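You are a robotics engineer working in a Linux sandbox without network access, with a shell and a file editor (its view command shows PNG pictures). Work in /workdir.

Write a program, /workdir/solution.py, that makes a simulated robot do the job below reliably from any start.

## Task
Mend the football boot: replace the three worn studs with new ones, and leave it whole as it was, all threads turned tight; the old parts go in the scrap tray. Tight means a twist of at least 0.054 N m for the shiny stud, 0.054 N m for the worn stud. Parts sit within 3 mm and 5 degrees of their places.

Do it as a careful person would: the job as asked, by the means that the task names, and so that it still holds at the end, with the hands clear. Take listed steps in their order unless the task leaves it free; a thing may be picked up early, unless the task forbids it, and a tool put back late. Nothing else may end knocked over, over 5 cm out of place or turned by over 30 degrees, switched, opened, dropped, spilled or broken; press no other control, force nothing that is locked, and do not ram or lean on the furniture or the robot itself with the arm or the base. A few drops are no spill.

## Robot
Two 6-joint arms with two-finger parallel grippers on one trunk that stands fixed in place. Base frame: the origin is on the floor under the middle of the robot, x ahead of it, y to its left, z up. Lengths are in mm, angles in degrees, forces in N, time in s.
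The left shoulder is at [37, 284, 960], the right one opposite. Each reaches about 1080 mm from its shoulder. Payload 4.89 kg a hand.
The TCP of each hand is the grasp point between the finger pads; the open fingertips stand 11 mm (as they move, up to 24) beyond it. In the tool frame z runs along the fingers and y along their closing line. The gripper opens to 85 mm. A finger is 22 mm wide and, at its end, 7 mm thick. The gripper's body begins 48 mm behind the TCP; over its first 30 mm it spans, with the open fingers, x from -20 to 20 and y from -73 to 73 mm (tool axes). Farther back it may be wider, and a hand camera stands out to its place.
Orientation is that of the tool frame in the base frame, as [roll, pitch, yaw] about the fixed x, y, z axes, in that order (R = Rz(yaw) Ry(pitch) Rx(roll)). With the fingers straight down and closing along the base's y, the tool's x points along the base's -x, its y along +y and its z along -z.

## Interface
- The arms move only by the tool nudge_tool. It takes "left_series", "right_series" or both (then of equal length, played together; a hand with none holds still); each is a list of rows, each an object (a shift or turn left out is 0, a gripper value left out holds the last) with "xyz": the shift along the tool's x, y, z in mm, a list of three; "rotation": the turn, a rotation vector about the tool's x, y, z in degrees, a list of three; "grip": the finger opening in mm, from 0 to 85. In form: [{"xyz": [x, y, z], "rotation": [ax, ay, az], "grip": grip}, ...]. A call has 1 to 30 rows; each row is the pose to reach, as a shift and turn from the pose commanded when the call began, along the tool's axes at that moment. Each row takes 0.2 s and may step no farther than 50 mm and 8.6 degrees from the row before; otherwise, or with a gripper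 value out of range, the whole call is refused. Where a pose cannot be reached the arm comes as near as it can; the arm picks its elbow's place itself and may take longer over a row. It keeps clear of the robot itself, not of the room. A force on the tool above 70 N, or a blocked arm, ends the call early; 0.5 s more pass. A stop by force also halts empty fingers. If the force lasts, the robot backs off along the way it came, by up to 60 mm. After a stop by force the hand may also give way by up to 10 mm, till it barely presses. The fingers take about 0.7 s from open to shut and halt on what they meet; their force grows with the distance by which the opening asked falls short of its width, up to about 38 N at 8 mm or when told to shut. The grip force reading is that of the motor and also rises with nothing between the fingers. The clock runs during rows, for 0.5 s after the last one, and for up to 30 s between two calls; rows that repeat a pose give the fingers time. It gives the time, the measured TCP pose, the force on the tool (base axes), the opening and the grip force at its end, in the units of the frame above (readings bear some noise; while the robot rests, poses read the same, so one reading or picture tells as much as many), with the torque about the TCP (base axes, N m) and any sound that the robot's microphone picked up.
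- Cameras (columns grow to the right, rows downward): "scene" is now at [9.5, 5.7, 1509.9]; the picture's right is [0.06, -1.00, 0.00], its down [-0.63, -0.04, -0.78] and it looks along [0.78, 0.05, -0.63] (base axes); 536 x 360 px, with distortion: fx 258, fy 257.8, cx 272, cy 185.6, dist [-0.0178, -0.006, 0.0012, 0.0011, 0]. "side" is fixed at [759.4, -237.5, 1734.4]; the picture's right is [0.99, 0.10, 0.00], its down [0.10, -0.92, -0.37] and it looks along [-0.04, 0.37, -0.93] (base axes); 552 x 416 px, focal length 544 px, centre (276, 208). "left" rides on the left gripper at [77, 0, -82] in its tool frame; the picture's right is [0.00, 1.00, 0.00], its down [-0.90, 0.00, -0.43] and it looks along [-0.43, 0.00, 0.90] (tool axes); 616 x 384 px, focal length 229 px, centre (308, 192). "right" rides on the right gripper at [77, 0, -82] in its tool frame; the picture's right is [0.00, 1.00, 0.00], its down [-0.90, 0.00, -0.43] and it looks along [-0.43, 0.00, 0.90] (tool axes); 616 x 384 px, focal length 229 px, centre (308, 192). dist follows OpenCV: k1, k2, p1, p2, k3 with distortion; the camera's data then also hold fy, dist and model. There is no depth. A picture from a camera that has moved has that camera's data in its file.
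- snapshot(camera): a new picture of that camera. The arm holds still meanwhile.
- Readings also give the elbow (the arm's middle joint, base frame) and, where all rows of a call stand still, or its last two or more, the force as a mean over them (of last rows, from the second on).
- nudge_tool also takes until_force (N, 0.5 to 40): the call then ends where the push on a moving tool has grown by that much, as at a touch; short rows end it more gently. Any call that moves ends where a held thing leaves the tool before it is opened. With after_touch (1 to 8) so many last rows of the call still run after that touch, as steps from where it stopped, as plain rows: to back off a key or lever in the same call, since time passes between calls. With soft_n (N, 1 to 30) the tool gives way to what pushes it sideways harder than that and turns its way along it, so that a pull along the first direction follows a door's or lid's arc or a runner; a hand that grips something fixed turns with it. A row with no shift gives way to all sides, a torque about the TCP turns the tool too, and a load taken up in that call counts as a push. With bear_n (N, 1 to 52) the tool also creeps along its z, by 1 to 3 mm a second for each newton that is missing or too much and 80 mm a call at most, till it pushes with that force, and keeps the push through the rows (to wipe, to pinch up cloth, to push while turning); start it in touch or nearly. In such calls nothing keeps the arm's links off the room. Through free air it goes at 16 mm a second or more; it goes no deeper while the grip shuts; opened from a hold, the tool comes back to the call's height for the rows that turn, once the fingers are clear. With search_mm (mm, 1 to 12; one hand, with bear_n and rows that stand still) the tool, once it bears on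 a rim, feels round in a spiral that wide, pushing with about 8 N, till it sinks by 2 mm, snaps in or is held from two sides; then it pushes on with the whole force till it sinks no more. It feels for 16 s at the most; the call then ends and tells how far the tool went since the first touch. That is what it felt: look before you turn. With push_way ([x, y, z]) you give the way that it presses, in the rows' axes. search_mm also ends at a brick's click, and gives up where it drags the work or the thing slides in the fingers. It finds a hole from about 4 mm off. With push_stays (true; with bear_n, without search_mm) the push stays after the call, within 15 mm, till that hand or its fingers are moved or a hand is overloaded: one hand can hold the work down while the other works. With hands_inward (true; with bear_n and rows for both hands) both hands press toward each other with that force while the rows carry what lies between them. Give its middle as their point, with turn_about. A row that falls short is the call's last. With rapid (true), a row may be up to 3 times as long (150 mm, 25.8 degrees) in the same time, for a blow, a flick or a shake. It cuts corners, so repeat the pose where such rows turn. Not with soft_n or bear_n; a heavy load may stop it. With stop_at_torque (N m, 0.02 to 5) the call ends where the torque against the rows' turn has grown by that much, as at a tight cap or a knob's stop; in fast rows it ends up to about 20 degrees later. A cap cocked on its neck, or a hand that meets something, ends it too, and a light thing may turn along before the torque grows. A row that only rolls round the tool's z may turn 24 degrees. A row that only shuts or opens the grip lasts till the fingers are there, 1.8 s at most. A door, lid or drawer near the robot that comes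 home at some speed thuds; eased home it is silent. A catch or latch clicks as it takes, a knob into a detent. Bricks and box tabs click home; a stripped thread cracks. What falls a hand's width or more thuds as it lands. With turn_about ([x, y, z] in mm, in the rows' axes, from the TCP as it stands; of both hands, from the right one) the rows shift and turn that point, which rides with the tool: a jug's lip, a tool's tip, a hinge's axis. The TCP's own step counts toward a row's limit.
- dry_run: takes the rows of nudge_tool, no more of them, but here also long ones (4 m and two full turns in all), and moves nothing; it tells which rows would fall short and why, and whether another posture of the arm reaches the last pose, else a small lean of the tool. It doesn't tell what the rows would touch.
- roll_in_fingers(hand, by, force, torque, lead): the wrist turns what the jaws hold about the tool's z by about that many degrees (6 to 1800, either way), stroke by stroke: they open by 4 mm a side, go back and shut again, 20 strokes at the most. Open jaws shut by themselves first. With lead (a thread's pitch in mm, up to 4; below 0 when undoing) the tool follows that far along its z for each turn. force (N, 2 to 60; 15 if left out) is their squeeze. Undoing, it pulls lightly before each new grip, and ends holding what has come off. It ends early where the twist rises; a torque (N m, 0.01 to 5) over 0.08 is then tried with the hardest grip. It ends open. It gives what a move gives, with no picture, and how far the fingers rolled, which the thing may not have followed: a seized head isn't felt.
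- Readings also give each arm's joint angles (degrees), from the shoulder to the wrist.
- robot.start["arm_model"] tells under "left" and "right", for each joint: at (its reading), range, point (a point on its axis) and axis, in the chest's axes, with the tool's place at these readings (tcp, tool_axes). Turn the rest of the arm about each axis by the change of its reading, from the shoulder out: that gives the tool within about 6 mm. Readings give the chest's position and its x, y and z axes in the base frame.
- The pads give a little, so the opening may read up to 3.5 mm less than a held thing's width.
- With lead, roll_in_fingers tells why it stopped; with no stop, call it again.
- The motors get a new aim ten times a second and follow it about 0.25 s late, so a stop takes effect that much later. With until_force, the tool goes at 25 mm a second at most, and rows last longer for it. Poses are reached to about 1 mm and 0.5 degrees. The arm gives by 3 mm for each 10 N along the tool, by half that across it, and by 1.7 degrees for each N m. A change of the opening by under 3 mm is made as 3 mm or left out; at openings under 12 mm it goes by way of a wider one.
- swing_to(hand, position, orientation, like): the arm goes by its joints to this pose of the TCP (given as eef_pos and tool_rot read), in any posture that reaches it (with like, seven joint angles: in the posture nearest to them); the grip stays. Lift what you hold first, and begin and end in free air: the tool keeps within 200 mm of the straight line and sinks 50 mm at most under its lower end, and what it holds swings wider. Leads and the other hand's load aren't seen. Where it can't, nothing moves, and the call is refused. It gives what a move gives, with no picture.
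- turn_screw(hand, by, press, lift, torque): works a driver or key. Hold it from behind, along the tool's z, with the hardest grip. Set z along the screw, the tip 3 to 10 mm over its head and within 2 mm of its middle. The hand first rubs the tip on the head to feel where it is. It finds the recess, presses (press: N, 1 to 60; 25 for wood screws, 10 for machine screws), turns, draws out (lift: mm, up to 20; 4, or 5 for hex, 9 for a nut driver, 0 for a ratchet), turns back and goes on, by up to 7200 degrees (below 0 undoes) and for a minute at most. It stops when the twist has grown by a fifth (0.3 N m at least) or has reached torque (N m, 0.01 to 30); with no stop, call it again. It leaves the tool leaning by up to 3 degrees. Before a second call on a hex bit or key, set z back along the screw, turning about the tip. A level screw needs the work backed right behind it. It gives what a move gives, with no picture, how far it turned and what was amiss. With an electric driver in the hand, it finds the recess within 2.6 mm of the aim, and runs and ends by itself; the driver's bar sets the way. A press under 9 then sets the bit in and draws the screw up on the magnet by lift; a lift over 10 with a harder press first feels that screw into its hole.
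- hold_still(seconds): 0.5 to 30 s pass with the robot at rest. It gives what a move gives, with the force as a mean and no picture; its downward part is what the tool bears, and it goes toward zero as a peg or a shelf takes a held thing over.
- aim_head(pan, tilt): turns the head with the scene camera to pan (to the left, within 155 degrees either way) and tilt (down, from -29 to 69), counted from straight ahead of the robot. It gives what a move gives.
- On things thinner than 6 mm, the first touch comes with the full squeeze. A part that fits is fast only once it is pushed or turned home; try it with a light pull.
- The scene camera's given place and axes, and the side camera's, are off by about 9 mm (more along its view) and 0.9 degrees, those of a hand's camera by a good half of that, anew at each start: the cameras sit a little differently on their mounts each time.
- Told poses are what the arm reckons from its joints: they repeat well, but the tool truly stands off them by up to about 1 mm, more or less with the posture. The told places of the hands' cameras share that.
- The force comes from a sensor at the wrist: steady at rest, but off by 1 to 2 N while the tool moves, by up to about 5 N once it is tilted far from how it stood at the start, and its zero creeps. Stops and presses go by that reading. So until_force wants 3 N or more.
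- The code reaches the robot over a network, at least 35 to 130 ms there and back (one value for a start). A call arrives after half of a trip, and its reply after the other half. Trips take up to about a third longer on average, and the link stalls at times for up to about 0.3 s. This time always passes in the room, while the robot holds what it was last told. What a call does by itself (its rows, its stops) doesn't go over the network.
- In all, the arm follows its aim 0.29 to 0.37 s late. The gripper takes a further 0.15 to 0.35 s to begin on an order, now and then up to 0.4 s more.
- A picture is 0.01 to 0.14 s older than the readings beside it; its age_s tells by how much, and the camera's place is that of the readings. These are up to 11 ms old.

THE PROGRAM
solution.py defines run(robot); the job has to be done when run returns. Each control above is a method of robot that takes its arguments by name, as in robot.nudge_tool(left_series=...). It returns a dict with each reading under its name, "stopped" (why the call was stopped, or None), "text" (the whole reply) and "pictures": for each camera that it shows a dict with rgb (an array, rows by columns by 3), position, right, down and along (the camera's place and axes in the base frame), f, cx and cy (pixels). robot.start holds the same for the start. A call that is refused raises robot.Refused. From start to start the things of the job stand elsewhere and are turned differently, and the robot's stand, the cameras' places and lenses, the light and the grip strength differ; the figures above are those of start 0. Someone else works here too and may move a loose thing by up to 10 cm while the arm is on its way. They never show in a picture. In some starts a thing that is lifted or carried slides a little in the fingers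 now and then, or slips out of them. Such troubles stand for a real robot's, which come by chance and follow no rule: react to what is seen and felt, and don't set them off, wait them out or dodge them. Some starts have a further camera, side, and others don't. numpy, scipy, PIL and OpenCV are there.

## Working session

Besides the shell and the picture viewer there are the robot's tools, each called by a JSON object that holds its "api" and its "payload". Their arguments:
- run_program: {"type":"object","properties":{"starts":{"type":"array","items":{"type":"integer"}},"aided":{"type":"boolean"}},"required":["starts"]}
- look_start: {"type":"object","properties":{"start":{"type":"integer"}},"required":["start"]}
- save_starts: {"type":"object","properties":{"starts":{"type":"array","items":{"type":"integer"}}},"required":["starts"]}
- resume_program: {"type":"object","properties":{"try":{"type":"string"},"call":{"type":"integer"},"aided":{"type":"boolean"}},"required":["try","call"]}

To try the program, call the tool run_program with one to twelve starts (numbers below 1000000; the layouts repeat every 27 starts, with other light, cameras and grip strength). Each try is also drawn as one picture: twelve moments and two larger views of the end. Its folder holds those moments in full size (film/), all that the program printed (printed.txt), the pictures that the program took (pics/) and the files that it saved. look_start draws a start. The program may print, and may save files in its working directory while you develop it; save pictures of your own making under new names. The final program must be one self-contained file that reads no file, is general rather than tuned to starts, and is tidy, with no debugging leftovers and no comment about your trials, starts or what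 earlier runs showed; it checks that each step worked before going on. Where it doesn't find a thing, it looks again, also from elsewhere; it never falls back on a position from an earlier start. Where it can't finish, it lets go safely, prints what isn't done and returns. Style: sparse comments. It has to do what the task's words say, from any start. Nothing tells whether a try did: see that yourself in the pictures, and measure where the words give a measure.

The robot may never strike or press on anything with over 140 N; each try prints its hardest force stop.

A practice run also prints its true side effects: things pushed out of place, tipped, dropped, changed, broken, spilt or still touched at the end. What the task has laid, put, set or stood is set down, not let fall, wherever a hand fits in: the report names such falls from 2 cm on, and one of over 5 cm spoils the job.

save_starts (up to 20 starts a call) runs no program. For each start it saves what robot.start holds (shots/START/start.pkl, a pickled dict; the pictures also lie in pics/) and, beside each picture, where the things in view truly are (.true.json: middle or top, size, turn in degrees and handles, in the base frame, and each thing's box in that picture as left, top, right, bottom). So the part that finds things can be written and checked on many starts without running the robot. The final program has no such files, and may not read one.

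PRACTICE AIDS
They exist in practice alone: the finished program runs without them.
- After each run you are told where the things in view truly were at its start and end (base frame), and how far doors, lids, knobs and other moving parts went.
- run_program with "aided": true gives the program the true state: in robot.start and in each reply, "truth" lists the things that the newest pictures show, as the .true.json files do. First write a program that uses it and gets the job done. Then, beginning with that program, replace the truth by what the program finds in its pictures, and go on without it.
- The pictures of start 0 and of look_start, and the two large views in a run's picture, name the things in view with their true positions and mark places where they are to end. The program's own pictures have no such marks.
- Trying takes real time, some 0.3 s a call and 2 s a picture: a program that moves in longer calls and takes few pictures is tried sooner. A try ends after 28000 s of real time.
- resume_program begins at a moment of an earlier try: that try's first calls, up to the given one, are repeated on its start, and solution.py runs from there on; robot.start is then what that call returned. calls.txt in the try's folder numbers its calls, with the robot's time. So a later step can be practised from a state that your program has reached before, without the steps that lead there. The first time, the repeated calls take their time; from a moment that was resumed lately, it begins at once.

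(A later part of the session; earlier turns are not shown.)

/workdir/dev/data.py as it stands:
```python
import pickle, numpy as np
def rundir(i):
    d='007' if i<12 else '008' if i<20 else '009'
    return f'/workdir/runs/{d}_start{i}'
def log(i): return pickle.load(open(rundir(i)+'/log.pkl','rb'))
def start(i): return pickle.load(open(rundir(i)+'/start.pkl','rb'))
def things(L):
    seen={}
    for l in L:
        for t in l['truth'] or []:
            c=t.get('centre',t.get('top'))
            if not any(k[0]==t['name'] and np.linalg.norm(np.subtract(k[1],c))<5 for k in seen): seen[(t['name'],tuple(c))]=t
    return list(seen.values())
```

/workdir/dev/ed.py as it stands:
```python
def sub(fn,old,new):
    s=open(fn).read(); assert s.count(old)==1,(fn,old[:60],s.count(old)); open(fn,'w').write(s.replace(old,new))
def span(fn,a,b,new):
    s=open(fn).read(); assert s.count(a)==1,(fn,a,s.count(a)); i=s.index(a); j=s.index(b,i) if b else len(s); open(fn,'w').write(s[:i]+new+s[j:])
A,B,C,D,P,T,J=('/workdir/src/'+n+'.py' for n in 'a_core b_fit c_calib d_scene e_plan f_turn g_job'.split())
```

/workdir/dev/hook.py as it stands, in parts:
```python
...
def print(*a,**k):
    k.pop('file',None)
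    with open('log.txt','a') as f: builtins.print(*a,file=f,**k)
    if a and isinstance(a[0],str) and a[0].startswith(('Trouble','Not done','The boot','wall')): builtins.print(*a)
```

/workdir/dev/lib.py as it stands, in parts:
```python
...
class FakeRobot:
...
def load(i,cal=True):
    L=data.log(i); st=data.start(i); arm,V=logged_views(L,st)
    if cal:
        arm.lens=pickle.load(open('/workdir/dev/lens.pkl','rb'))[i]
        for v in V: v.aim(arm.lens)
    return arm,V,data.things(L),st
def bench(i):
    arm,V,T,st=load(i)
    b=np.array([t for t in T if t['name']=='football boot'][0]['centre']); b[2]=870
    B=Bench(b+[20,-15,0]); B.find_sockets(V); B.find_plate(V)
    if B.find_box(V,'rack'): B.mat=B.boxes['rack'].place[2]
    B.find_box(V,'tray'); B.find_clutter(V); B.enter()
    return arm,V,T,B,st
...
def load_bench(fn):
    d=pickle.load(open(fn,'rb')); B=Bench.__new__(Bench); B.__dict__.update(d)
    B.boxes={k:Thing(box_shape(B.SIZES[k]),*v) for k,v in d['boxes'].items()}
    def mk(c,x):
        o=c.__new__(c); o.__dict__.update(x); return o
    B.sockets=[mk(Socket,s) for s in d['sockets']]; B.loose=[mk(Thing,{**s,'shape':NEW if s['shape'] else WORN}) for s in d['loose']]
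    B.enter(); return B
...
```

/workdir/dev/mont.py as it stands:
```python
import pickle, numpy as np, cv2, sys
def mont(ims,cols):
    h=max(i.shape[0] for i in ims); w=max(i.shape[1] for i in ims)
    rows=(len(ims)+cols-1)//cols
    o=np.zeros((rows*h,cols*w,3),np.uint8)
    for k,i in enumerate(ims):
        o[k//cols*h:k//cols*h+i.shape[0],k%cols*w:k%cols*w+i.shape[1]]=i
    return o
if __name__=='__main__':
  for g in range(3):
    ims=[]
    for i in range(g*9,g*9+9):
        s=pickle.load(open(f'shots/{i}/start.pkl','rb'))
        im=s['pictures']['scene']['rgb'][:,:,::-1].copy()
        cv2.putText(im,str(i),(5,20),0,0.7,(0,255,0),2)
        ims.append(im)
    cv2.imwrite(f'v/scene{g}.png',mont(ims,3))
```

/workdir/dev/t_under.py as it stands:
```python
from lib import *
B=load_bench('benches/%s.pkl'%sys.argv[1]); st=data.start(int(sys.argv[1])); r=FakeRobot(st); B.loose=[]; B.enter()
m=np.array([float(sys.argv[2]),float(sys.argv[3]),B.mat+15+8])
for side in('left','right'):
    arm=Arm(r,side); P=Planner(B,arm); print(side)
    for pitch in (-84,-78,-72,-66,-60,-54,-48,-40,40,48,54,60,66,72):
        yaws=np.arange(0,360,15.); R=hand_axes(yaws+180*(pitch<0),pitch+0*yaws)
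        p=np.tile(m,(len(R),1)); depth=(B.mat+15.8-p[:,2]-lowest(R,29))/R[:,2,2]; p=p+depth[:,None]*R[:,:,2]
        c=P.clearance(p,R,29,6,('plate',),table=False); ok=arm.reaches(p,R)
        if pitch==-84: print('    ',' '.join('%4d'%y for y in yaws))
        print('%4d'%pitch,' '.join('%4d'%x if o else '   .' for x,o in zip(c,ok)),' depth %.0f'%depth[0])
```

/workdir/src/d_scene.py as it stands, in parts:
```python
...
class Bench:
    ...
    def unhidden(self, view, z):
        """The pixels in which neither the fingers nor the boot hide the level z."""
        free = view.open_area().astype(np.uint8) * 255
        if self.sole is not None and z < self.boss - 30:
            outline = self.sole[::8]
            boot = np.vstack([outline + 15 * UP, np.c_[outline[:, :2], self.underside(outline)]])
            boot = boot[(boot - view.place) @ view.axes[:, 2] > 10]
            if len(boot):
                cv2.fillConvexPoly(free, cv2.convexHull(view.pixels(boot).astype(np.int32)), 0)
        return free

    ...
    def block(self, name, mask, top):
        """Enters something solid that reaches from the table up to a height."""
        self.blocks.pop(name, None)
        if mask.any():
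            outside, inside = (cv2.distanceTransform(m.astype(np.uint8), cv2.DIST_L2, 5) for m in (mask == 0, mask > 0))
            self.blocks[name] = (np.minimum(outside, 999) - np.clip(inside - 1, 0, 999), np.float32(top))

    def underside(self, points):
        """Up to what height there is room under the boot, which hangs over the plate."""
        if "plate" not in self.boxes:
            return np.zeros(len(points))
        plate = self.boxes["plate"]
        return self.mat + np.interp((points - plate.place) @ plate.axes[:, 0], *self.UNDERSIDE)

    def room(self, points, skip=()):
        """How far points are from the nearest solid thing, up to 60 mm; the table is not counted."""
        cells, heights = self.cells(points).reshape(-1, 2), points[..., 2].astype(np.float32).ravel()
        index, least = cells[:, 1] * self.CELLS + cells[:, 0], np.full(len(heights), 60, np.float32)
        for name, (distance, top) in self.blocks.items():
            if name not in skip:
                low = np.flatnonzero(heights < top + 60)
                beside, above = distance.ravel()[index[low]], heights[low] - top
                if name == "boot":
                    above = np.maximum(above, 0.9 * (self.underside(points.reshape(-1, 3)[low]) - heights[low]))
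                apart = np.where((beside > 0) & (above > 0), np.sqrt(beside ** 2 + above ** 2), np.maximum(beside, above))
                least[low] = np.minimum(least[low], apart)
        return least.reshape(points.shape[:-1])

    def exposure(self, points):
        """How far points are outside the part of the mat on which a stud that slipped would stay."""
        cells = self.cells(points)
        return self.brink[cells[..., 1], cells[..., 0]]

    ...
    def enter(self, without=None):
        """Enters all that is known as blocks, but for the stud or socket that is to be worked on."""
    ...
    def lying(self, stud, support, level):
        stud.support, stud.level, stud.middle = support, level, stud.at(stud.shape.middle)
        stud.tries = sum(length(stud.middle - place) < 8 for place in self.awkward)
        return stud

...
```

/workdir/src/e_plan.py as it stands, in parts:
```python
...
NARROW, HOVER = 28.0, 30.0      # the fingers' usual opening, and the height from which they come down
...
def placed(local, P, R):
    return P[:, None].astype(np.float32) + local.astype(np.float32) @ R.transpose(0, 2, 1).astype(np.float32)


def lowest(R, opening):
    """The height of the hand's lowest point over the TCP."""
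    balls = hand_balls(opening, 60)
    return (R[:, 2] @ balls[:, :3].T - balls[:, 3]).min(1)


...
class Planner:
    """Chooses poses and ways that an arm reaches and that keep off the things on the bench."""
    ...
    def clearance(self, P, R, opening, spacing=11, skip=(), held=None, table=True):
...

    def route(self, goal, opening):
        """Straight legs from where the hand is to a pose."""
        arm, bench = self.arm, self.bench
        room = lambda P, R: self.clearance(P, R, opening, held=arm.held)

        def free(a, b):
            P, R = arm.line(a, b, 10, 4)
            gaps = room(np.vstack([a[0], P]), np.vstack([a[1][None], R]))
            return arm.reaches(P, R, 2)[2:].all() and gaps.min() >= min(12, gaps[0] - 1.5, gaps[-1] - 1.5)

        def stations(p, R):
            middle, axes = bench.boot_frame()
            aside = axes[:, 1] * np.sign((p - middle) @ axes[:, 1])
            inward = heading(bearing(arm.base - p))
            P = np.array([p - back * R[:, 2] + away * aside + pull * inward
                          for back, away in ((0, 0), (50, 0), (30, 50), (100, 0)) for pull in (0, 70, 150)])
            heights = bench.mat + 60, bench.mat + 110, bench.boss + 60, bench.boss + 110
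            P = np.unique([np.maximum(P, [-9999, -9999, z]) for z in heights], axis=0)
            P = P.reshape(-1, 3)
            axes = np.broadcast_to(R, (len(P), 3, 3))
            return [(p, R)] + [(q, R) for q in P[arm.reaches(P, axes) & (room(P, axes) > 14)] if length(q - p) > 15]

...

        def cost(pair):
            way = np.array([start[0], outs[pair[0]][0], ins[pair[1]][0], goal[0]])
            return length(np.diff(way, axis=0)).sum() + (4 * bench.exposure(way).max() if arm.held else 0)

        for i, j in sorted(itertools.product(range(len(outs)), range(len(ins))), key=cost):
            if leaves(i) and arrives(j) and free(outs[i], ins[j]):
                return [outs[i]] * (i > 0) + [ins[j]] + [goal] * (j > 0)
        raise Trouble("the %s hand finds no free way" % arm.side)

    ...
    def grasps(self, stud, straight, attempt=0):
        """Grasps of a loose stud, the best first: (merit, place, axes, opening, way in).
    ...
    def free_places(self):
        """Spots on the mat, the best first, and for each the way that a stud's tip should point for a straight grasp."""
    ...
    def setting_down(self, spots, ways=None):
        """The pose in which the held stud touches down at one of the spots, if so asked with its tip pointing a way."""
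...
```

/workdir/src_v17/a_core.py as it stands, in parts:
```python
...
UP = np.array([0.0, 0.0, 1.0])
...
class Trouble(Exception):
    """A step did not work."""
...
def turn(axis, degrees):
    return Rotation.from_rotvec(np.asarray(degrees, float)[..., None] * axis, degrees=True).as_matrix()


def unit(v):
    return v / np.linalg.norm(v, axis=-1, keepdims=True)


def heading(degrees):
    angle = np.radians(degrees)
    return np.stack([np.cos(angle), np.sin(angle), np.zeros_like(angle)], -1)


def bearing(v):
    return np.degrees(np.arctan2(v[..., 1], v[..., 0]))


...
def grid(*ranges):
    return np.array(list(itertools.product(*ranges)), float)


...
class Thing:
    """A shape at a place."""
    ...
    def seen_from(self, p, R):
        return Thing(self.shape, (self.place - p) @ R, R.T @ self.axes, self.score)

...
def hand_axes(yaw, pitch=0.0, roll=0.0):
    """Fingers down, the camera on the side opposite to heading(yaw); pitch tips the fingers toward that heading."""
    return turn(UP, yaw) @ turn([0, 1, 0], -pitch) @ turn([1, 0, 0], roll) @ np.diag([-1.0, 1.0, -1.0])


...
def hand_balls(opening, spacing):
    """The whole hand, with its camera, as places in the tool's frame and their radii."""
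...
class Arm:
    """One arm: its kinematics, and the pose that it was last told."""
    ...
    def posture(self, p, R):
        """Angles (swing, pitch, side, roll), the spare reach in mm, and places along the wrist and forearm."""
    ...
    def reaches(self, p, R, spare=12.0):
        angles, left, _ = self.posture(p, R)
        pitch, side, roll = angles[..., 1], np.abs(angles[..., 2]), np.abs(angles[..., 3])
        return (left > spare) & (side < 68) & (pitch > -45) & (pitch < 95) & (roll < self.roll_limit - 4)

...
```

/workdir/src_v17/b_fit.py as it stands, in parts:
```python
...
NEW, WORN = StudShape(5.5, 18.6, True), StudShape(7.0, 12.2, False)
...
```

View /workdir/v/m.png

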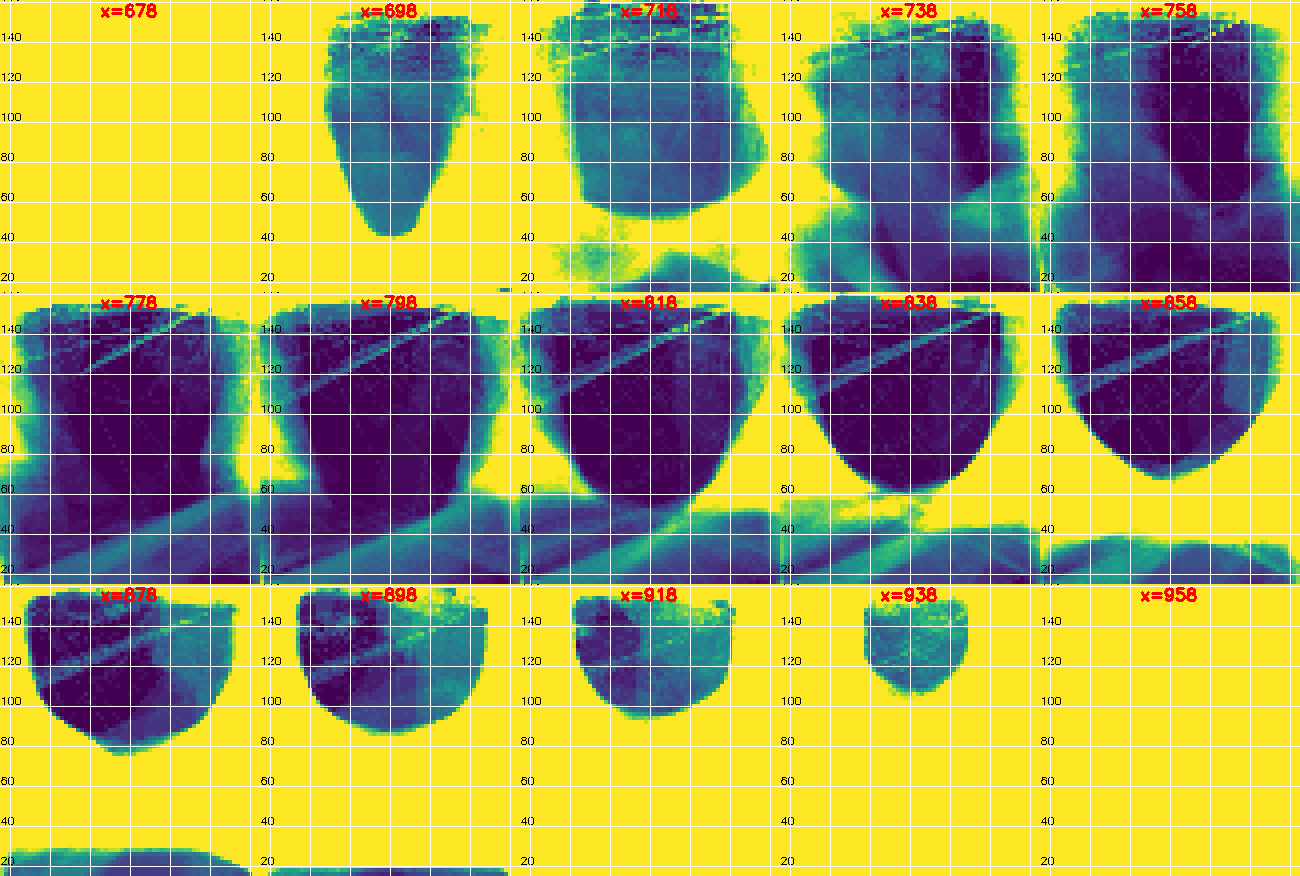

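```bash
cd /workdir/dev && cat > e14.py <<'E'
from ed import *
sub(D,'''        """Up to what height there is room under the boot, which hangs over the plate."""''','''        """Up to what height there is room under the boot, whose rounded upper hangs over the plate."""''')
sub(D,'''        return self.mat + np.interp((points - plate.place) @ plate.axes[:, 0], *self.UNDERSIDE)
''','''        along, across, _ = ((points - plate.place) @ plate.axes).T
        return self.mat + np.interp(along, *self.UNDERSIDE) + np.minimum(np.abs(across), 46) ** 2 / 85
''')
sub(D,'0.9 * (self.underside','0.8 * (self.underside')
sub(D,'''            outline = self.sole[::8]
            boot = np.vstack([outline + 15 * UP, np.c_[outline[:, :2], self.underside(outline)]])
''','''            outline = self.sole[::8]
            upper = np.vstack([outline, (outline + outline.mean(0)) / 2])
            boot = np.vstack([outline + 15 * UP, np.c_[upper[:, :2], self.underside(upper)]])
''')
E
python e14.py; cat > t_carve3.py <<'E'
from lib import *
from scipy import ndimage
X,Y,Z,seen,light=pickle.load(open('/tmp/carve.pkl','rb'))
F=(light/np.maximum(seen,1)).reshape(len(X),len(Y),len(Z)); G=grid(X,Y,Z)
occ=(F<0.085)&(X[:,None,None]>=10)&(Z[None,None]>52)&(Z[None,None]<146)
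true=ndimage.distance_transform_edt(~occ,sampling=(10,2,2)).ravel()
for i in (0,1,4,5,13,22):
    B=load_bench('benches/%d.pkl'%i); B.loose=[]; B.enter()
    c=np.array([t for t in data.things(data.log(i)) if t['name']=='football boot'][0]['centre']); c[2]=741
    room=B.room(G+c,[k for k in B.blocks if k!='boot']); sel=(G[:,0]>=20)&(true<15)&(G[:,2]<140)
    over=(room-true)[sel]; k=np.argmax(over); low=G[sel][:,2]<100
    print(i,'plate',B.boxes['plate'].place-c,bearing(B.boxes['plate'].axes[:,0]).round(1),'worst overestimate %.1f at'%over.max(),G[sel][k],'true %.1f'%true[sel][k],'below 100: %.1f'%over[low].max())
E
OMP_NUM_THREADS=1 python t_carve3.py;  OMP_NUM_THREADS=1 python t_under.py 1 850 100;
```

```text
0 plate [-23.8    0.7    0.82] -0.1 worst overestimate 16.0 at [ 20. -62.  44.] true 14.7 below 100: 16.0
1 plate [-22.16   0.39   0.1 ] -0.1 worst overestimate 15.7 at [ 20. -64.  46.] true 14.1 below 100: 15.7
4 plate [-24.63   0.71  -0.36] -0.1 worst overestimate 15.4 at [ 20. -62.  44.] true 14.7 below 100: 15.4
5 plate [-22.72   0.92   0.1 ] -0.2 worst overestimate 16.3 at [ 20. -64.  46.] true 14.1 below 100: 16.3
13 plate [-23.31  -0.05  -0.82] -0.1 worst overestimate 14.5 at [ 20. -62.  44.] true 14.7 below 100: 14.5
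22 plate [-25.1    0.09  -0.36] -0.0 worst overestimate 15.6 at [ 20. -62.  44.] true 14.7 below 100: 15.6
left
        0   15   30   45   60   75   90  105  120  135  150  165  180  195  210  225  240  255  270  285  300  315  330  345
 -84    . -128    .    .    .    .    .    .    .    .    .    .    .    .    .    .    .    .    .    .    .    .    .    .  depth -365
 -78    .  -94  -80    .    .    .    .    .    .    .    .    .    .    .    .    .    .    .    .    .    .  -91    .    .  depth -139
 -72    .  -57  -41  -52    .    .    .    .    .    .    .    .    .    .    .    .    .    .    .    .  -96  -54    .    .  depth -63
 -66    .  -38  -35  -48  -55    .    .    .    .    .    .    .    .    .    .    .    .   -8   -7  -16  -73  -59  -36    .  depth -31
 -60  -66  -38  -35  -65  -81    .    .    .    .    .    .    .    .    .    .    .    .  -14  -14  -21  -24  -36  -37    .  depth -28
 -54  -67  -40  -38  -82  -93   -8    .    .    .    .    .    .    .    .    .    .    .  -16  -16  -24  -31  -39  -37    .  depth -27
 -48  -67  -44  -39  -84  -64  -14    .    .    .    .    .    .    .    .    .    .  -18  -17  -20  -26  -35  -38  -39    .  depth -25
 -40  -69  -48  -39  -64  -27  -21    .    .    .    .    .    .    .    .    .    .  -31  -24  -28  -31  -37  -38  -45    .  depth -24
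  40  -69  -48  -39  -64  -27  -21    .    .    .    .    .    .    .    .    .    .  -33  -27  -28  -31  -37  -38  -45  -64  depth -24
  48  -67  -44  -39  -84  -64  -14    .    .    .    .    .    .    .    .    .    .  -27  -23  -20  -26  -35  -38  -39  -62  depth -25
  54  -67  -40  -38  -82  -93   -8    .    .    .    .    .    .    .    .    .    .    .  -14  -16  -24  -31  -39  -37  -59  depth -27
  60  -58  -39  -38  -30  -36    .    .    .    .    .    .    .    .    .    .    .    .   -6   -7   -9  -22  -32  -37  -49  depth -54
  66  -38  -35  -17    2  -23    .    .    .    .    .    .    .    .    .    .    .    .    0   -3   -6   -2  -17  -35  -35  depth -100
  72  -21   -2   21    .    .    .    .    .    .    .    .    .    .    .    .    .    .    .  -14    .   -6   19    5  -19  depth -176
right
        0   15   30   45   60   75   90  105  120  135  150  165  180  195  210  225  240  255  270  285  300  315  330  345
 -84    .    .    .    .    .    .    .    .    .    .    .    .    .    .    .    .    .    .    .    .    .    .    .    .  depth -365
 -78  -96    .    .    . -132    .    .    .    .    .    .    .    .    .    .    .    .    .    .    .    .    .    .  -87  depth -139
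 -72  -59    .    . -146 -176 -208    .    .    .    .    .    .    .    .    .    .    .    .    .    .    .    .  -31  -48  depth -63
 -66  -64    .    . -144 -188 -160  -90  -20    .    .    .    .    .    .    .    .    .    .    .    .    .    .  -36  -55  depth -31
 -60  -66    .    . -139 -126  -95  -32   -8    .    .    .    .    .    .    .    .    .    .    .    .    .    .  -37  -58  depth -28
 -54  -67    .    .  -81  -66  -35   -7   -8    .    .    .    .    .    .    .    .    .    .    .    .    .    .  -37  -59  depth -27
 -48  -67    .    .  -39  -24  -14   -8   -8    .    .    .    .    .    .    .    .    .    .    .    .    .    .  -39  -62  depth -25
 -40  -69  -48    .  -39  -27  -21  -13  -14    .    .    .    .    .    .    .    .    .    .    .    .    .    .  -45  -64  depth -24
  40  -69  -48  -39  -39  -27  -21  -11  -15    .    .    .    .    .    .    .    .    .    .    .    .    .    .  -45  -64  depth -24
  48  -67  -44  -39  -39  -24  -14   -7   -8    .    .    .    .    .    .    .    .    .    .    .    .    .    .  -39  -62  depth -25
  54  -67  -84  -87  -81  -66  -35   -7   -8    .    .    .    .    .    .    .    .    .    .    .    .    .    .  -37  -59  depth -27
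  60  -58  -52  -78 -113  -99  -65   -3   -2    .    .    .    .    .    .    .    .    .    .    .    .    .    .  -37  -49  depth -54
  66  -38  -35  -46  -48 -120  -91  -29  -29    .    .    .    .    .    .    .    .    .    .    .    .    .    .  -35  -35  depth -100
  72  -21   -2  -59  -77  -60 -109    .    .    .    .    .    .    .    .    .    .    .    .    .    .    .    .    .  -19  depth -176
```

```bash
cd /workdir/dev && sed -i 's/occ=(F<0.085)&/occ=(F<0.085)\&((np.abs(Y)[None,:,None]<25)|(Z[None,None]>64))\&/' t_carve3.py && OMP_NUM_THREADS=1 python t_carve3.py; cat > t_under2.py <<'E'
from lib import *
B=load_bench('benches/1.pkl'); st=data.start(1); r=FakeRobot(st); B.loose=[]; B.enter()
m=np.array([850,100,B.mat+23])
for side,yaw,pitch in (('right',105,-54),('right',90,54),('right',105,-60),('left',270,-66),('left',255,-54)):
    arm=Arm(r,side); R=hand_axes(np.array([yaw+180.*(pitch<0)]),np.array([pitch*1.])); p=m[None]; p=p+((B.mat+15.8-p[:,2]-lowest(R,29))/R[:,2,2])[:,None]*R[:,:,2]
    balls=hand_balls(29,6); pts=placed(balls[:,:3],p,R)[0]; print(side,yaw,pitch,p)
    for k in B.blocks:
        if k=='plate': continue
        g=B.room(pts,[n for n in B.blocks if n!=k])-balls[:,3]
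        if g.min()<3: print('  ',k,g.min(),balls[g.argmin()],pts[g.argmin()])
    links=arm.posture(p,R)[2][0]; print('   links',np.minimum(B.room(links),links[:,2]-B.mat).round())
E
OMP_NUM_THREADS=1 python t_under2.py
```

```text
0 plate [-23.8    0.7    0.82] -0.1 worst overestimate 11.2 at [ 20. -64. 138.] true 2.0 below 100: 3.4
1 plate [-22.16   0.39   0.1 ] -0.1 worst overestimate 13.0 at [ 20. -64. 138.] true 2.0 below 100: 3.8
4 plate [-24.63   0.71  -0.36] -0.1 worst overestimate 11.2 at [ 20. -64. 138.] true 2.0 below 100: 3.4
5 plate [-22.72   0.92   0.1 ] -0.2 worst overestimate 13.8 at [ 20. -62. 138.] true 0.0 below 100: 3.1
13 plate [-23.31  -0.05  -0.82] -0.1 worst overestimate 10.8 at [ 20. -62. 138.] true 0.0 below 100: 4.6
22 plate [-25.1    0.09  -0.36] -0.0 worst overestimate 11.4 at [ 20. -62. 138.] true 0.0 below 100: 3.1
right 105 -54 [[855.59  79.12 779.8 ]]
   boot -7.7938 [ 80.  18. -77.   3.] [876.93  69.03 889.78]
   bosses -8.5907 [  7.   -21.     9.07   0.  ] [832.34  84.75 780.13]
   worn -1.1968999 [ 13.    28.5  -16.18   0.  ] [884.53  81.24 799.83]
   sound -7.5907 [  7.   -21.     9.07   0.  ] [832.34  84.75 780.13]
   links [60. 60. 60. 60. 60. 60. 60. 60. 60.]
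right 90 54 [[850.    78.39 779.8 ]]
   rack -3.0 [ 80. -18. -77.   3.] [868.   -30.93 760.34]
   boot 1.0152286 [-13.    42.5  -16.18   0.  ] [807.5   72.94 799.83]
   bosses -7.7875996 [ 0.   21.    8.62  0.  ] [829.    85.36 774.73]
   sound -6.5906997 [ 0.   21.    8.62  0.  ] [829.    85.36 774.73]
   links [60. 60. 60. 60. 60. 60. 60. 60. 60.]
right 105 -60 [[856.38  76.18 778.34]]
   bosses -8.5907 [-11.   -21.    23.82   0.  ] [832.18  85.36 756.9 ]
   worn 0.0 [-2.33 26.    1.32  0.  ] [881.5   82.89 775.66]
   sound -7.5907 [-11.   -21.    23.82   0.  ] [832.18  85.36 756.9 ]
   links [60. 60. 60. 60. 60. 60. 60. 60. 60.]
left 270 -66 [[850.   128.16 776.64]]
   boot -7.5111337 [ 13.    42.5  -16.18   0.  ] [807.5  137.65 795.09]
   bosses -7.5907 [ -5.5   21.   -14.18   0.  ] [829.   143.35 777.38]
   worn -6.5906997 [ -5.5   21.   -14.18   0.  ] [829.   143.35 777.38]
   sound -6.3938 [ 13.   -42.5  -16.18   0.  ] [892.5  137.65 795.09]
   links [60. 60. 60. 60. 60. 60. 60. 60. 60.]
left 255 -54 [[855.59 120.88 779.8 ]]
   boot -16.590698 [ 60. -18. -86.   3.] [881.86 149.36 878.89]
   bosses -8.7876 [ 13.    28.5  -28.18   0.  ] [831.99 142.89 806.88]
   worn -7.7875996 [ 13.    28.5  -28.18   0.  ] [831.99 142.89 806.88]
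   sound -7.3938 [ 17.   -30.5  -45.09   0.  ] [891.91 138.56 820.06]
   links [60. 60. 60. 60. 60. 60. 60. 60. 60.]
```

```bash
cd /workdir/dev && cat > e15.py <<'E'
from ed import *
span(D,'    def room(self, points, skip=()):','    def exposure(','''    def room(self, points, skip=()):
        """How far points are from the nearest solid thing, up to 60 mm; the table is not counted."""
        cells, heights = self.cells(points).reshape(-1, 2), points[..., 2].astype(np.float32).ravel()
        index, least = cells[:, 1] * self.CELLS + cells[:, 0], np.full(len(heights), 60, np.float32)
        headroom = 0.8 * (self.underside(points.reshape(-1, 3)).astype(np.float32) - heights)
        for name, (distance, top) in self.blocks.items():
            if name not in skip:
                low = np.flatnonzero(heights < top + 60)
                beside, clear = distance.ravel()[index[low]], heights[low] - top
                if top > self.boss - 2 * self.BOSS:
                    clear = np.maximum(clear, headroom[low])
                apart = np.where((beside > 0) & (clear > 0), np.sqrt(beside ** 2 + clear ** 2), np.maximum(beside, clear))
                least[low] = np.minimum(least[low], apart)
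        return least.reshape(points.shape[:-1])

''')
sub(D,'''"""Enters something solid that reaches from the table up to a height."""''','''"""Enters something solid that reaches from the table, or from the boot's underside, up to a height."""''')
E
python e15.py; OMP_NUM_THREADS=1 python t_under.py 1 850 100 | cut -c1-140;  OMP_NUM_THREADS=1 NP=2 timeout 500 python t_cover.py 1 30 new1; cp ../v/new1.png ../v/m.png
```

```text
left
        0   15   30   45   60   75   90  105  120  135  150  165  180  195  210  225  240  255  270  285  300  315  330  345
 -84    . -128    .    .    .    .    .    .    .    .    .    .    .    .    .    .    .    .    .    .    .    .    .    .  depth -365
 -78    .  -94  -80    .    .    .    .    .    .    .    .    .    .    .    .    .    .    .    .    .    .  -91    .    .  depth -139
 -72    .  -57  -41  -52    .    .    .    .    .    .    .    .    .    .    .    .    .    .    .    .  -96  -54    .    .  depth -63
 -66    .  -38  -35  -48  -55    .    .    .    .    .    .    .    .    .    .    .    .   -6   -7  -16  -73  -59  -36    .  depth -31
 -60  -66  -38  -35  -65  -81    .    .    .    .    .    .    .    .    .    .    .    .  -14  -14  -21  -24  -36  -37    .  depth -28
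 -54  -67  -40  -38  -82  -93   -8    .    .    .    .    .    .    .    .    .    .    .  -16  -16  -24  -31  -39  -37    .  depth -27
 -48  -67  -44  -39  -84  -64  -14    .    .    .    .    .    .    .    .    .    .  -18  -17  -20  -26  -35  -38  -39    .  depth -25
 -40  -69  -48  -39  -64  -27  -21    .    .    .    .    .    .    .    .    .    .  -31  -24  -28  -31  -37  -38  -45    .  depth -24
  40  -69  -48  -39  -64  -27  -21    .    .    .    .    .    .    .    .    .    .  -33  -27  -28  -31  -37  -38  -45  -64  depth -24
  48  -67  -44  -39  -84  -64  -14    .    .    .    .    .    .    .    .    .    .  -27  -23  -20  -26  -35  -38  -39  -62  depth -25
  54  -67  -40  -38  -82  -93   -8    .    .    .    .    .    .    .    .    .    .    .  -14  -16  -24  -31  -39  -37  -59  depth -27
  60  -58  -39  -38  -30  -36    .    .    .    .    .    .    .    .    .    .    .    .   -5   -2   -9  -22  -32  -37  -49  depth -54
  66  -38  -35  -17    2  -23    .    .    .    .    .    .    .    .    .    .    .    .    0   -3   -6   -2  -17  -35  -35  depth -100
  72  -21   -2   21    .    .    .    .    .    .    .    .    .    .    .    .    .    .    .  -14    .   -6   19    5  -19  depth -176
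right
        0   15   30   45   60   75   90  105  120  135  150  165  180  195  210  225  240  255  270  285  300  315  330  345
 -84    .    .    .    .    .    .    .    .    .    .    .    .    .    .    .    .    .    .    .    .    .    .    .    .  depth -365
 -78  -96    .    .    . -132    .    .    .    .    .    .    .    .    .    .    .    .    .    .    .    .    .    .  -87  depth -139
 -72  -59    .    . -146 -176 -208    .    .    .    .    .    .    .    .    .    .    .    .    .    .    .    .  -31  -48  depth -63
 -66  -64    .    . -144 -188 -160  -90  -20    .    .    .    .    .    .    .    .    .    .    .    .    .    .  -36  -55  depth -31
 -60  -66    .    . -139 -126  -95  -32    6    .    .    .    .    .    .    .    .    .    .    .    .    .    .  -37  -58  depth -28
 -54  -67    .    .  -81  -66  -35   -1   -7    .    .    .    .    .    .    .    .    .    .    .    .    .    .  -37  -59  depth -27
 -48  -67    .    .  -39  -24  -14   -8   -8    .    .    .    .    .    .    .    .    .    .    .    .    .    .  -39  -62  depth -25
 -40  -69  -48    .  -39  -27  -21  -13  -14    .    .    .    .    .    .    .    .    .    .    .    .    .    .  -45  -64  depth -24
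  40  -69  -48  -39  -39  -27  -21  -11  -15    .    .    .    .    .    .    .    .    .    .    .    .    .    .  -45  -64  depth -24
  48  -67  -44  -39  -39  -24  -14   -4    0    .    .    .    .    .    .    .    .    .    .    .    .    .    .  -39  -62  depth -25
  54  -67  -84  -87  -81  -66  -35   -3   -3    .    .    .    .    .    .    .    .    .    .    .    .    .    .  -37  -59  depth -27
  60  -58  -52  -78 -113  -99  -65   -3   -2    .    .    .    .    .    .    .    .    .    .    .    .    .    .  -37  -49  depth -54
  66  -38  -35  -46  -48 -120  -91  -29  -29    .    .    .    .    .    .    .    .    .    .    .    .    .    .  -35  -35  depth -100
  72  -21   -2  -59  -77  -60 -109    .    .    .    .    .    .    .    .    .    .    .    .    .    .    .    .    .  -19  depth -176
1 covered 69 of 75 mean time 6.5 max 12.6
```

View /workdir/v/m.png

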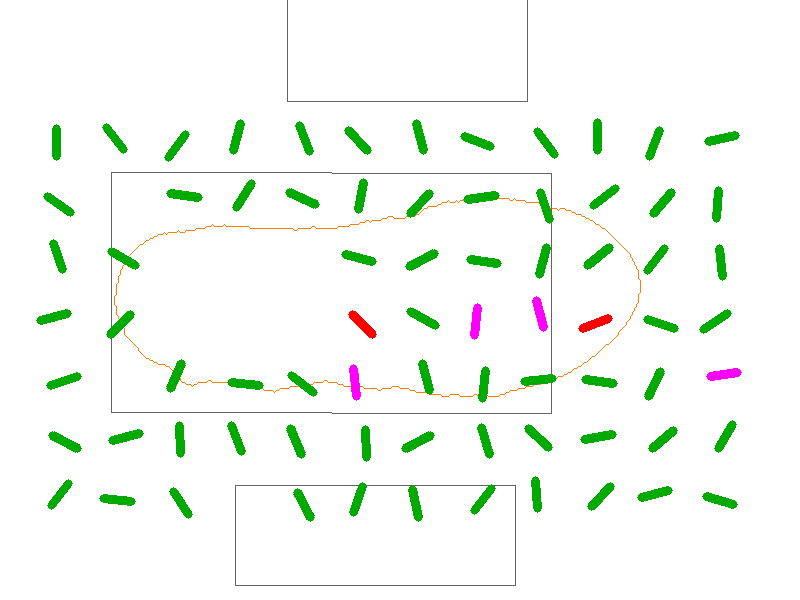

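```bash
cd /workdir/dev && cat > t_cover2.py <<'E'
from lib import *
i=int(sys.argv[1]); B=load_bench('benches/%d.pkl'%i); st=data.start(i); r=FakeRobot(st)
for x,y,yaw,sup,res,t in pickle.load(open('/tmp/%s.pkl'%sys.argv[2],'rb')):
    if any(v and o for v,g,o,l in res): continue
    print((round(x),round(y),round(yaw)),sup,res)
    lev=B.mat+{'table':0,'plate':15,'rack':20}[sup]; ax=turn(UP,yaw)@turn([0,1,0],90); p=np.array([x,y,0])-ax@NEW.middle; p[2]=lev+8
    s=B.lying(Thing(NEW,p,ax,0.9),sup,lev)
    for side,(v,g,o,l) in zip(('left','right'),res):
        if not g: continue
        arm=Arm(r,side); arm.width=28; P=Planner(B,arm); B.loose=[s]; B.enter(s); G=P.grasps(s,False); g=G[0]; B.enter(); w=g[4]
        print('  ',side,len(G),'p',g[1].round(),'z',g[2][:,2],'posture',arm.posture(g[1],g[2])[:2],'clear at hover',P.clearance((g[1]-HOVER*w)[None],g[2][None],g[3]))
        try: P.route((g[1]-HOVER*w,g[2]),g[3])
        except Trouble: print('     no way in')
        B.loose=[]; B.enter(); arm.held=s.seen_from(g[1],g[2]); arm.p,arm.R=g[1]+3*UP-HOVER*w,g[2]; arm.width=16
        pose=P.setting_down(*P.free_places())
        if not pose: print('     no setting down'); continue
        try: P.route((pose[0]+40*UP,pose[1]),16)
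        except Trouble: print('     no way out',pose[0],arm.posture(*pose)[:2])
E
OMP_NUM_THREADS=1 python t_cover2.py 1 new1
```

```text
(807, 71, 275) plate [(True, True, False, np.float64(38.74392657094068)), (True, True, False, np.float64(40.2773751355047))]
   left 543 p [807.  63. 784.] z [ 0.01  0.63 -0.78] posture (array([ -25.77,  -18.66,   34.59, -127.02]), np.float64(18.502309475418883)) clear at hover [7.04]
     no way in
   right 1612 p [809.  65. 782.] z [-0.06  0.64 -0.76] posture (array([ 14.06,   7.43,  39.7 , -78.03]), np.float64(95.7748707289494)) clear at hover [8.31]
     no way in
(811, 100, 135) plate [(False, False, False, 0), (False, False, False, 0)]
(868, 101, 83) plate [(True, False, False, 0), (True, True, False, np.float64(51.06291672020075))]
   right 17 p [869.  89. 780.] z [-0.18  0.76 -0.63] posture (array([ 12.43,  -0.87,  51.06, -91.34]), np.float64(14.423707623416249)) clear at hover [6.86]
     no way in
     no way out [684.73  -4.28 769.77] (array([  16.07,  -23.44,   22.44, -153.64]), np.float64(102.10276448727973))
(900, 105, 103) plate [(True, False, False, 0), (True, True, False, np.float64(51.10317308095013))]
   right 10 p [901.  90. 781.] z [-0.03  0.78 -0.63] posture (array([ 12.29,  12.27,  50.01, -76.88]), np.float64(15.512577711708445)) clear at hover [6.88]
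     no way in
     no way out [687.62  -1.24 770.61] (array([  16.22,  -23.38,   22.5 , -138.49]), np.float64(98.12992714207905))
(928, 100, 202) table [(True, False, False, 0), (True, False, False, 0)]
(992, 75, 8) table [(True, True, False, np.float64(54.546493097937336)), (True, False, False, 0)]
   left 9 p [989.  89. 765.] z [ 0.13 -0.8  -0.58] posture (array([  -0.16,   12.54,  -53.54, -103.14]), np.float64(12.195376519222577)) clear at hover [5.71]
```

```bash
cd /workdir/dev && cat > e16.py <<'E'
from ed import *
sub(P,'''    def route(self, goal, opening):
        """Straight legs from where the hand is to a pose."""''','''    def route(self, goal, opening, margin=12):
        """Straight legs from where the hand is to a pose, with a narrower margin if there is no other way."""''')
sub(P,'min(12, gaps[0] - 1.5','min(margin, gaps[0] - 1.5')
sub(P,'''((0, 0), (50, 0), (30, 50), (100, 0))''','''((0, 0), (50, 0), (30, 50), (0, 70))''')
sub(P,'''            heights = bench.mat + 60, bench.mat + 110,''','''            heights = bench.mat + 5 * margin, bench.mat + 110,''')
sub(P,'(room(P, axes) > 14)','(room(P, axes) > margin + 2)')
sub(P,'''        raise Trouble("the %s hand finds no free way"''','''        if margin > 4:
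            return self.route(goal, opening, 4)
        raise Trouble("the %s hand finds no free way"''')
E
python e16.py;  OMP_NUM_THREADS=1 python t_cover2.py 1 new1
```

```text
(807, 71, 275) plate [(True, True, False, np.float64(38.74392657094068)), (True, True, False, np.float64(40.2773751355047))]
   left 543 p [807.  63. 784.] z [ 0.01  0.63 -0.78] posture (array([ -25.77,  -18.66,   34.59, -127.02]), np.float64(18.502309475418883)) clear at hover [7.04]
     no way in
   right 1612 p [809.  65. 782.] z [-0.06  0.64 -0.76] posture (array([ 14.06,   7.43,  39.7 , -78.03]), np.float64(95.7748707289494)) clear at hover [8.31]
(811, 100, 135) plate [(False, False, False, 0), (False, False, False, 0)]
(868, 101, 83) plate [(True, False, False, 0), (True, True, False, np.float64(51.06291672020075))]
   right 17 p [869.  89. 780.] z [-0.18  0.76 -0.63] posture (array([ 12.43,  -0.87,  51.06, -91.34]), np.float64(14.423707623416249)) clear at hover [6.86]
     no way in
     no way out [684.73  -4.28 769.77] (array([  16.07,  -23.44,   22.44, -153.64]), np.float64(102.10276448727973))
(900, 105, 103) plate [(True, False, False, 0), (True, True, False, np.float64(51.10317308095013))]
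   right 10 p [901.  90. 781.] z [-0.03  0.78 -0.63] posture (array([ 12.29,  12.27,  50.01, -76.88]), np.float64(15.512577711708445)) clear at hover [6.88]
     no way in
(928, 100, 202) table [(True, False, False, 0), (True, False, False, 0)]
(992, 75, 8) table [(True, True, False, np.float64(54.546493097937336)), (True, False, False, 0)]
   left 9 p [989.  89. 765.] z [ 0.13 -0.8  -0.58] posture (array([  -0.16,   12.54,  -53.54, -103.14]), np.float64(12.195376519222577)) clear at hover [5.71]
     no way in
```

```bash
cd /workdir/dev && cat > t_cover3.py <<'E'
from lib import *
B=load_bench('benches/1.pkl'); r=FakeRobot(data.start(1))
for (x,y,yaw,sup),side in (((868,101,83,'plate'),'right'),((807,71,275,'plate'),'left'),((992,75,8,'table'),'left')):
    lev=B.mat+{'table':0,'plate':15,'rack':20}[sup]; ax=turn(UP,yaw)@turn([0,1,0],90); p=np.array([x,y,0])-ax@NEW.middle; p[2]=lev+8
    s=B.lying(Thing(NEW,p,ax,0.9),sup,lev)
    arm=Arm(r,side); arm.width=28; P=Planner(B,arm); B.loose=[s]; B.enter(s); g=P.grasps(s,False)[0]; B.enter(); R=g[2]; h=g[1]-HOVER*g[4]
    print(side,h,arm.posture(h,R)[:2])
    aside=np.array([0,np.sign(h[1]-112),0]); inward=heading(bearing(arm.base-h))
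    for name,d in (('back',-R[:,2]),('aside',aside),('inward',inward),('up',UP),('back+in',unit(inward-R[:,2])),('aside+up',unit(aside+UP))):
        Q=h+np.arange(0,141,20)[:,None]*d; RR=np.broadcast_to(R,(len(Q),3,3))
        print('  %9s'%name,P.clearance(Q,RR,g[3]).round(),arm.posture(Q,RR)[1].round(),arm.reaches(Q,RR).astype(int))
E
OMP_NUM_THREADS=1 python t_cover3.py
```

```text
right [873.61  64.62 799.27] (array([ 10.82,  -1.87,  51.42, -91.61]), np.float64(21.716968683251025))
       back [ 5. 11. -2. -8.  1. 13. 22. 22.] [22. 23. 25. 25. 25. 24. 23. 21.] [1 1 1 1 1 1 1 1]
      aside [  5.  -2. -12. -32. -45. -48. -50. -50.] [22. 28. 34. 39. 44. 49. 52. 56.] [1 1 1 1 1 1 1 1]
     inward [  5.   0.  -2.  -3. -13. -23. -33. -44.] [ 22.  42.  61.  81. 101. 120. 140. 160.] [1 1 1 1 1 1 1 1]
         up [  5.  -3. -19. -26. -25. -14.  -7.   1.] [22. 22. 21. 20. 18. 16. 14. 11.] [1 1 1 1 1 1 1 0]
    back+in [  5.   7.  -4. -20. -16. -10.  -2.   6.] [ 22.  35.  49.  62.  74.  86.  98. 109.] [1 1 1 1 1 1 1 1]
   aside+up [ 5.  8.  0. -3.  8. 21. 22. 22.] [22. 26. 30. 34. 36. 39. 40. 41.] [1 1 1 1 1 1 1 1]
left [807.44  46.56 807.33] (array([ -26.26,  -19.19,   32.43, -127.06]), np.float64(5.2048225604681875))
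       back [ 6.  8. 20. 22. 22. 22. 22. 22.] [  5.  -4. -13. -23. -33. -44. -55. -66.] [0 0 0 0 0 0 0 0]
      aside [  6.  -3.  -9. -14. -14. -14. -14. -14.] [  5.  -7. -19. -32. -45. -58. -71. -85.] [0 0 0 0 0 0 0 0]
     inward [  6.  -3. -10. -16. -22. -27. -33. -34.] [  5.  25.  45.  65.  85. 105. 125. 145.] [0 1 1 1 1 1 1 1]
         up [ 6. -3. -3. -3. -3. -2.  5. 16.] [  5.   3.   1.  -2.  -6. -10. -14. -19.] [0 0 0 0 0 0 0 0]
    back+in [ 6. -0.  4.  6.  5. 12. 15. 16.] [ 5. 14. 23. 31. 39. 46. 53. 60.] [0 1 1 1 1 1 1 1]
   aside+up [ 6. 10. 19. 22. 22. 22. 22. 22.] [  5.  -5. -15. -26. -37. -48. -60. -72.] [0 0 0 0 0 0 0 0]
left [984.83 112.62 782.18] (array([   1.56,   11.23,  -55.09, -100.08]), np.float64(23.365130084182624))
       back [ 7. 10. 14. 17. 22. 22. 22. 22.] [23. 29. 35. 40. 44. 47. 50. 53.] [1 1 1 1 1 1 1 1]
      aside [ 7. 16. 18. 18. 18. 18.  7.  1.] [23. 26. 29. 31. 32. 33. 33. 33.] [1 1 1 1 1 1 1 1]
     inward [  7.  -7. -10. -10. -10.  -5.   3.   3.] [ 23.  43.  63.  84. 104. 124. 144. 164.] [1 1 1 1 1 1 1 1]
         up [  7.  -8. -14. -19. -15.  -9.   1.  16.] [23. 25. 25. 26. 26. 25. 24. 22.] [1 1 1 1 1 1 1 1]
    back+in [ 7.  3.  6. 10. 11. 18. 18. 19.] [ 23.  39.  54.  70.  84.  99. 113. 127.] [1 1 1 1 1 1 1 1]
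   aside+up [ 7.  7.  8. 13. 22. 22. 22. 22.] [23. 27. 29. 31. 32. 33. 33. 33.] [1 1 1 1 1 1 1 1]
```

```bash
cd /workdir/dev && (for i in 0 4; do OMP_NUM_THREADS=1 NP=2 python t_cover.py $i 28 new$i; done;  python -c "
import cv2,numpy as np;cv2.imwrite('/workdir/v/m.png',np.hstack([cv2.imread('/workdir/v/%s.png'%i) for i in ('new0','new4')]))") > /tmp/cov.txt 2>&1; cat /tmp/cov.txt
```

```text
0 covered 70 of 77 mean time 7.1 max 12.2
4 covered 72 of 79 mean time 6.8 max 14.1
```

View /workdir/v/m.png

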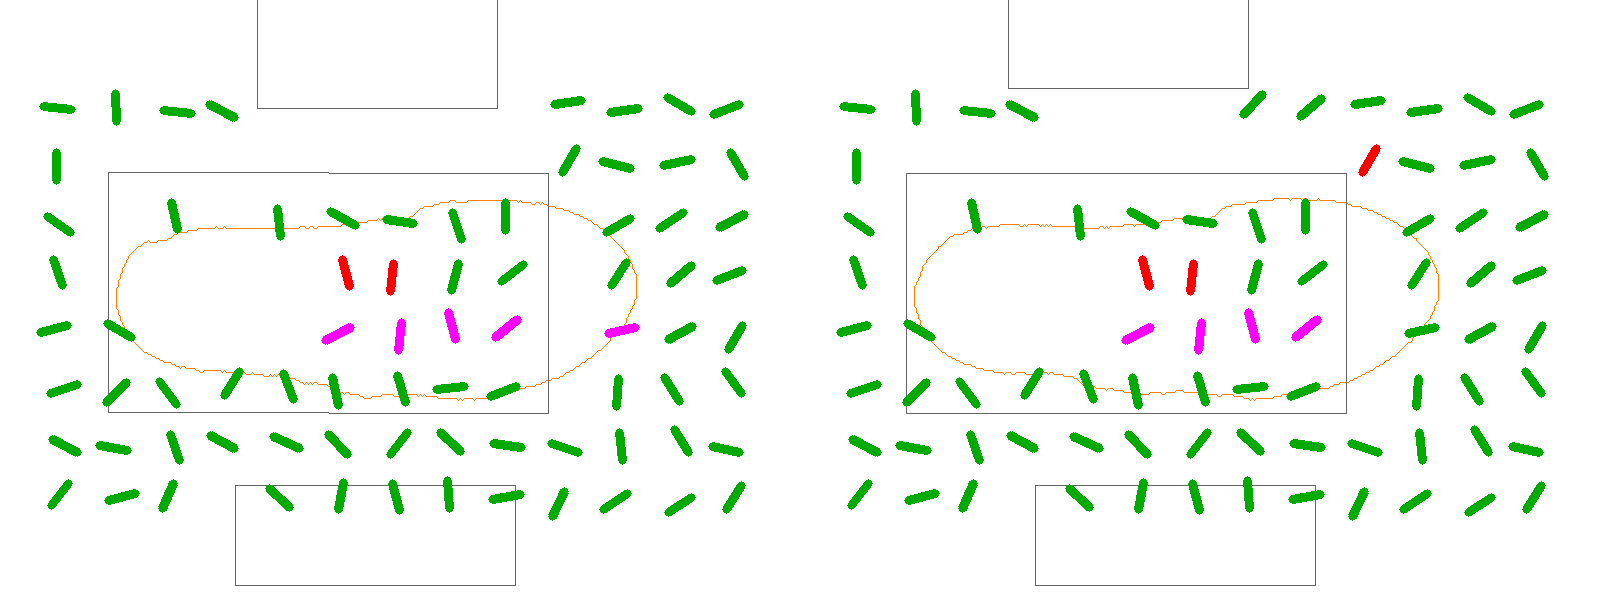

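```bash
cd /workdir/dev && OMP_NUM_THREADS=1 python t_cover2.py 0 new0 | sed 's/np.float64//g' | cut -c1-200; OMP_NUM_THREADS=1 python t_cover2.py 4 new4 | sed 's/np.float64//g' | cut -c1-200
```

```text
(799, -5, 208) plate [(True, False, False, 0), (True, True, False, (62.84513087608301))]
   right 98 p [802. -18. 778.] z [-0.21  0.86 -0.46] posture (array([  4.19, -17.69,  61.38,  70.2 ]), (106.64772584863192)) clear at hover [3.46]
     no way in
     no way out [690.2  134.1  769.23] (array([ 32.24,   9.99,  -0.39, 137.2 ]), (127.99496503951627))
(803, 26, 285) plate [(True, False, False, 0), (False, False, False, 0)]
(830, -6, 264) plate [(True, False, False, 0), (True, True, False, (62.42300918151965))]
   right 184 p [834. -19. 779.] z [-0.22  0.86 -0.46] posture (array([  4.05, -18.72,  60.74,  67.08]), (72.16561783492932)) clear at hover [4.99]
     no way in
     no way out [683.29 130.86 769.85] (array([  39.77,   37.55,  -26.89, -164.52]), (191.13249793723048))
(826, 24, 83) plate [(True, False, False, 0), (False, False, False, 0)]
(856, -1, 103) plate [(True, False, False, 0), (True, True, False, (52.41777308216074))]
   right 32 p [861. -17. 783.] z [-0.26  0.75 -0.61] posture (array([   5.74,  -17.08,   50.35, -102.84]), (29.45150193754057)) clear at hover [3.24]
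     no way in
     no way out [696.51 129.97 777.08] (array([  28.88,  -17.68,    9.51, -137.6 ]), (13.074481214337993))
(883, -2, 218) plate [(True, False, False, 0), (True, True, False, (49.52763053079512))]
   right 48 p [888. -10. 782.] z [-0.22  0.73 -0.65] posture (array([   6.35,  -11.68,   48.49, -106.62]), (13.778040380465654)) clear at hover [11.74]
     no way in
     no way out [694.15 134.53 770.27] (array([ 33.6 ,   8.35,  -5.51, -26.8 ]), (114.84955805667494))
(941, -3, 12) table [(True, False, False, 0), (True, True, False, (45.13086266305927))]
   right 60 p [940. -17. 767.] z [ 0.    0.71 -0.71] posture (array([  6.25,   6.25,  44.79, -82.6 ]), (15.712398996866568)) clear at hover [4.65]
     no way out [695.63 125.33 772.39] (array([ 28.9 ,  -5.2 ,   8.55, 133.51]), (72.21243679107442))
(799, -105, 208) plate [(False, False, False, 0), (True, True, False, (62.67332656471104))]
   right 78 p [ 804. -120.  777.] z [-0.26  0.85 -0.46] posture (array([ -2.81, -33.16,  56.75,  51.51]), (99.22287431507391)) clear at hover [4.6]
     no way in
     no way out [693.24  24.68 769.23] (array([ 28.26,   0.31, -10.  , 148.23]), (148.20408936391254))
(803, -74, 285) plate [(True, False, False, 0), (True, False, False, 0)]
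(830, -106, 264) plate [(True, False, False, 0), (True, True, False, (62.717435339410144))]
   right 327 p [ 834. -117.  777.] z [-0.22  0.86 -0.46] posture (array([ -2.78, -29.27,  58.3 ,  56.52]), (83.2595355696418)) clear at hover [4.38]
     no way out [684.52  17.03 767.4 ] (array([  31.67,   40.4 ,  -21.79, -156.43]), (270.9058825130245))
(826, -76, 83) plate [(True, False, False, 0), (True, False, False, 0)]
(856, -101, 103) plate [(True, False, False, 0), (True, True, False, (50.08724526162703))]
   right 102 p [ 860. -114.  780.] z [-0.19  0.74 -0.64] posture (array([  -0.54,  -17.35,   47.76, -112.73]), (66.55422485722727)) clear at hover [6.11]
     no way in
     no way out [687.23  49.57 769.43] (array([  19.63,  -22.04,   23.81, -150.08]), (76.16363075765639))
(883, -102, 218) plate [(True, False, False, 0), (True, True, False, (51.26858925195964))]
   right 213 p [ 887. -111.  780.] z [-0.26  0.74 -0.63] posture (array([  -0.18,  -22.62,   47.33, -118.22]), (20.054150446193034)) clear at hover [9.63]
     no way in
     no way out [694.4   24.16 768.05] (array([ 27.7 ,   5.38,  -8.44, -17.7 ]), (169.6947242038301))
(915, -18, 242) table [(True, False, False, 0), (True, False, False, 0)]
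```

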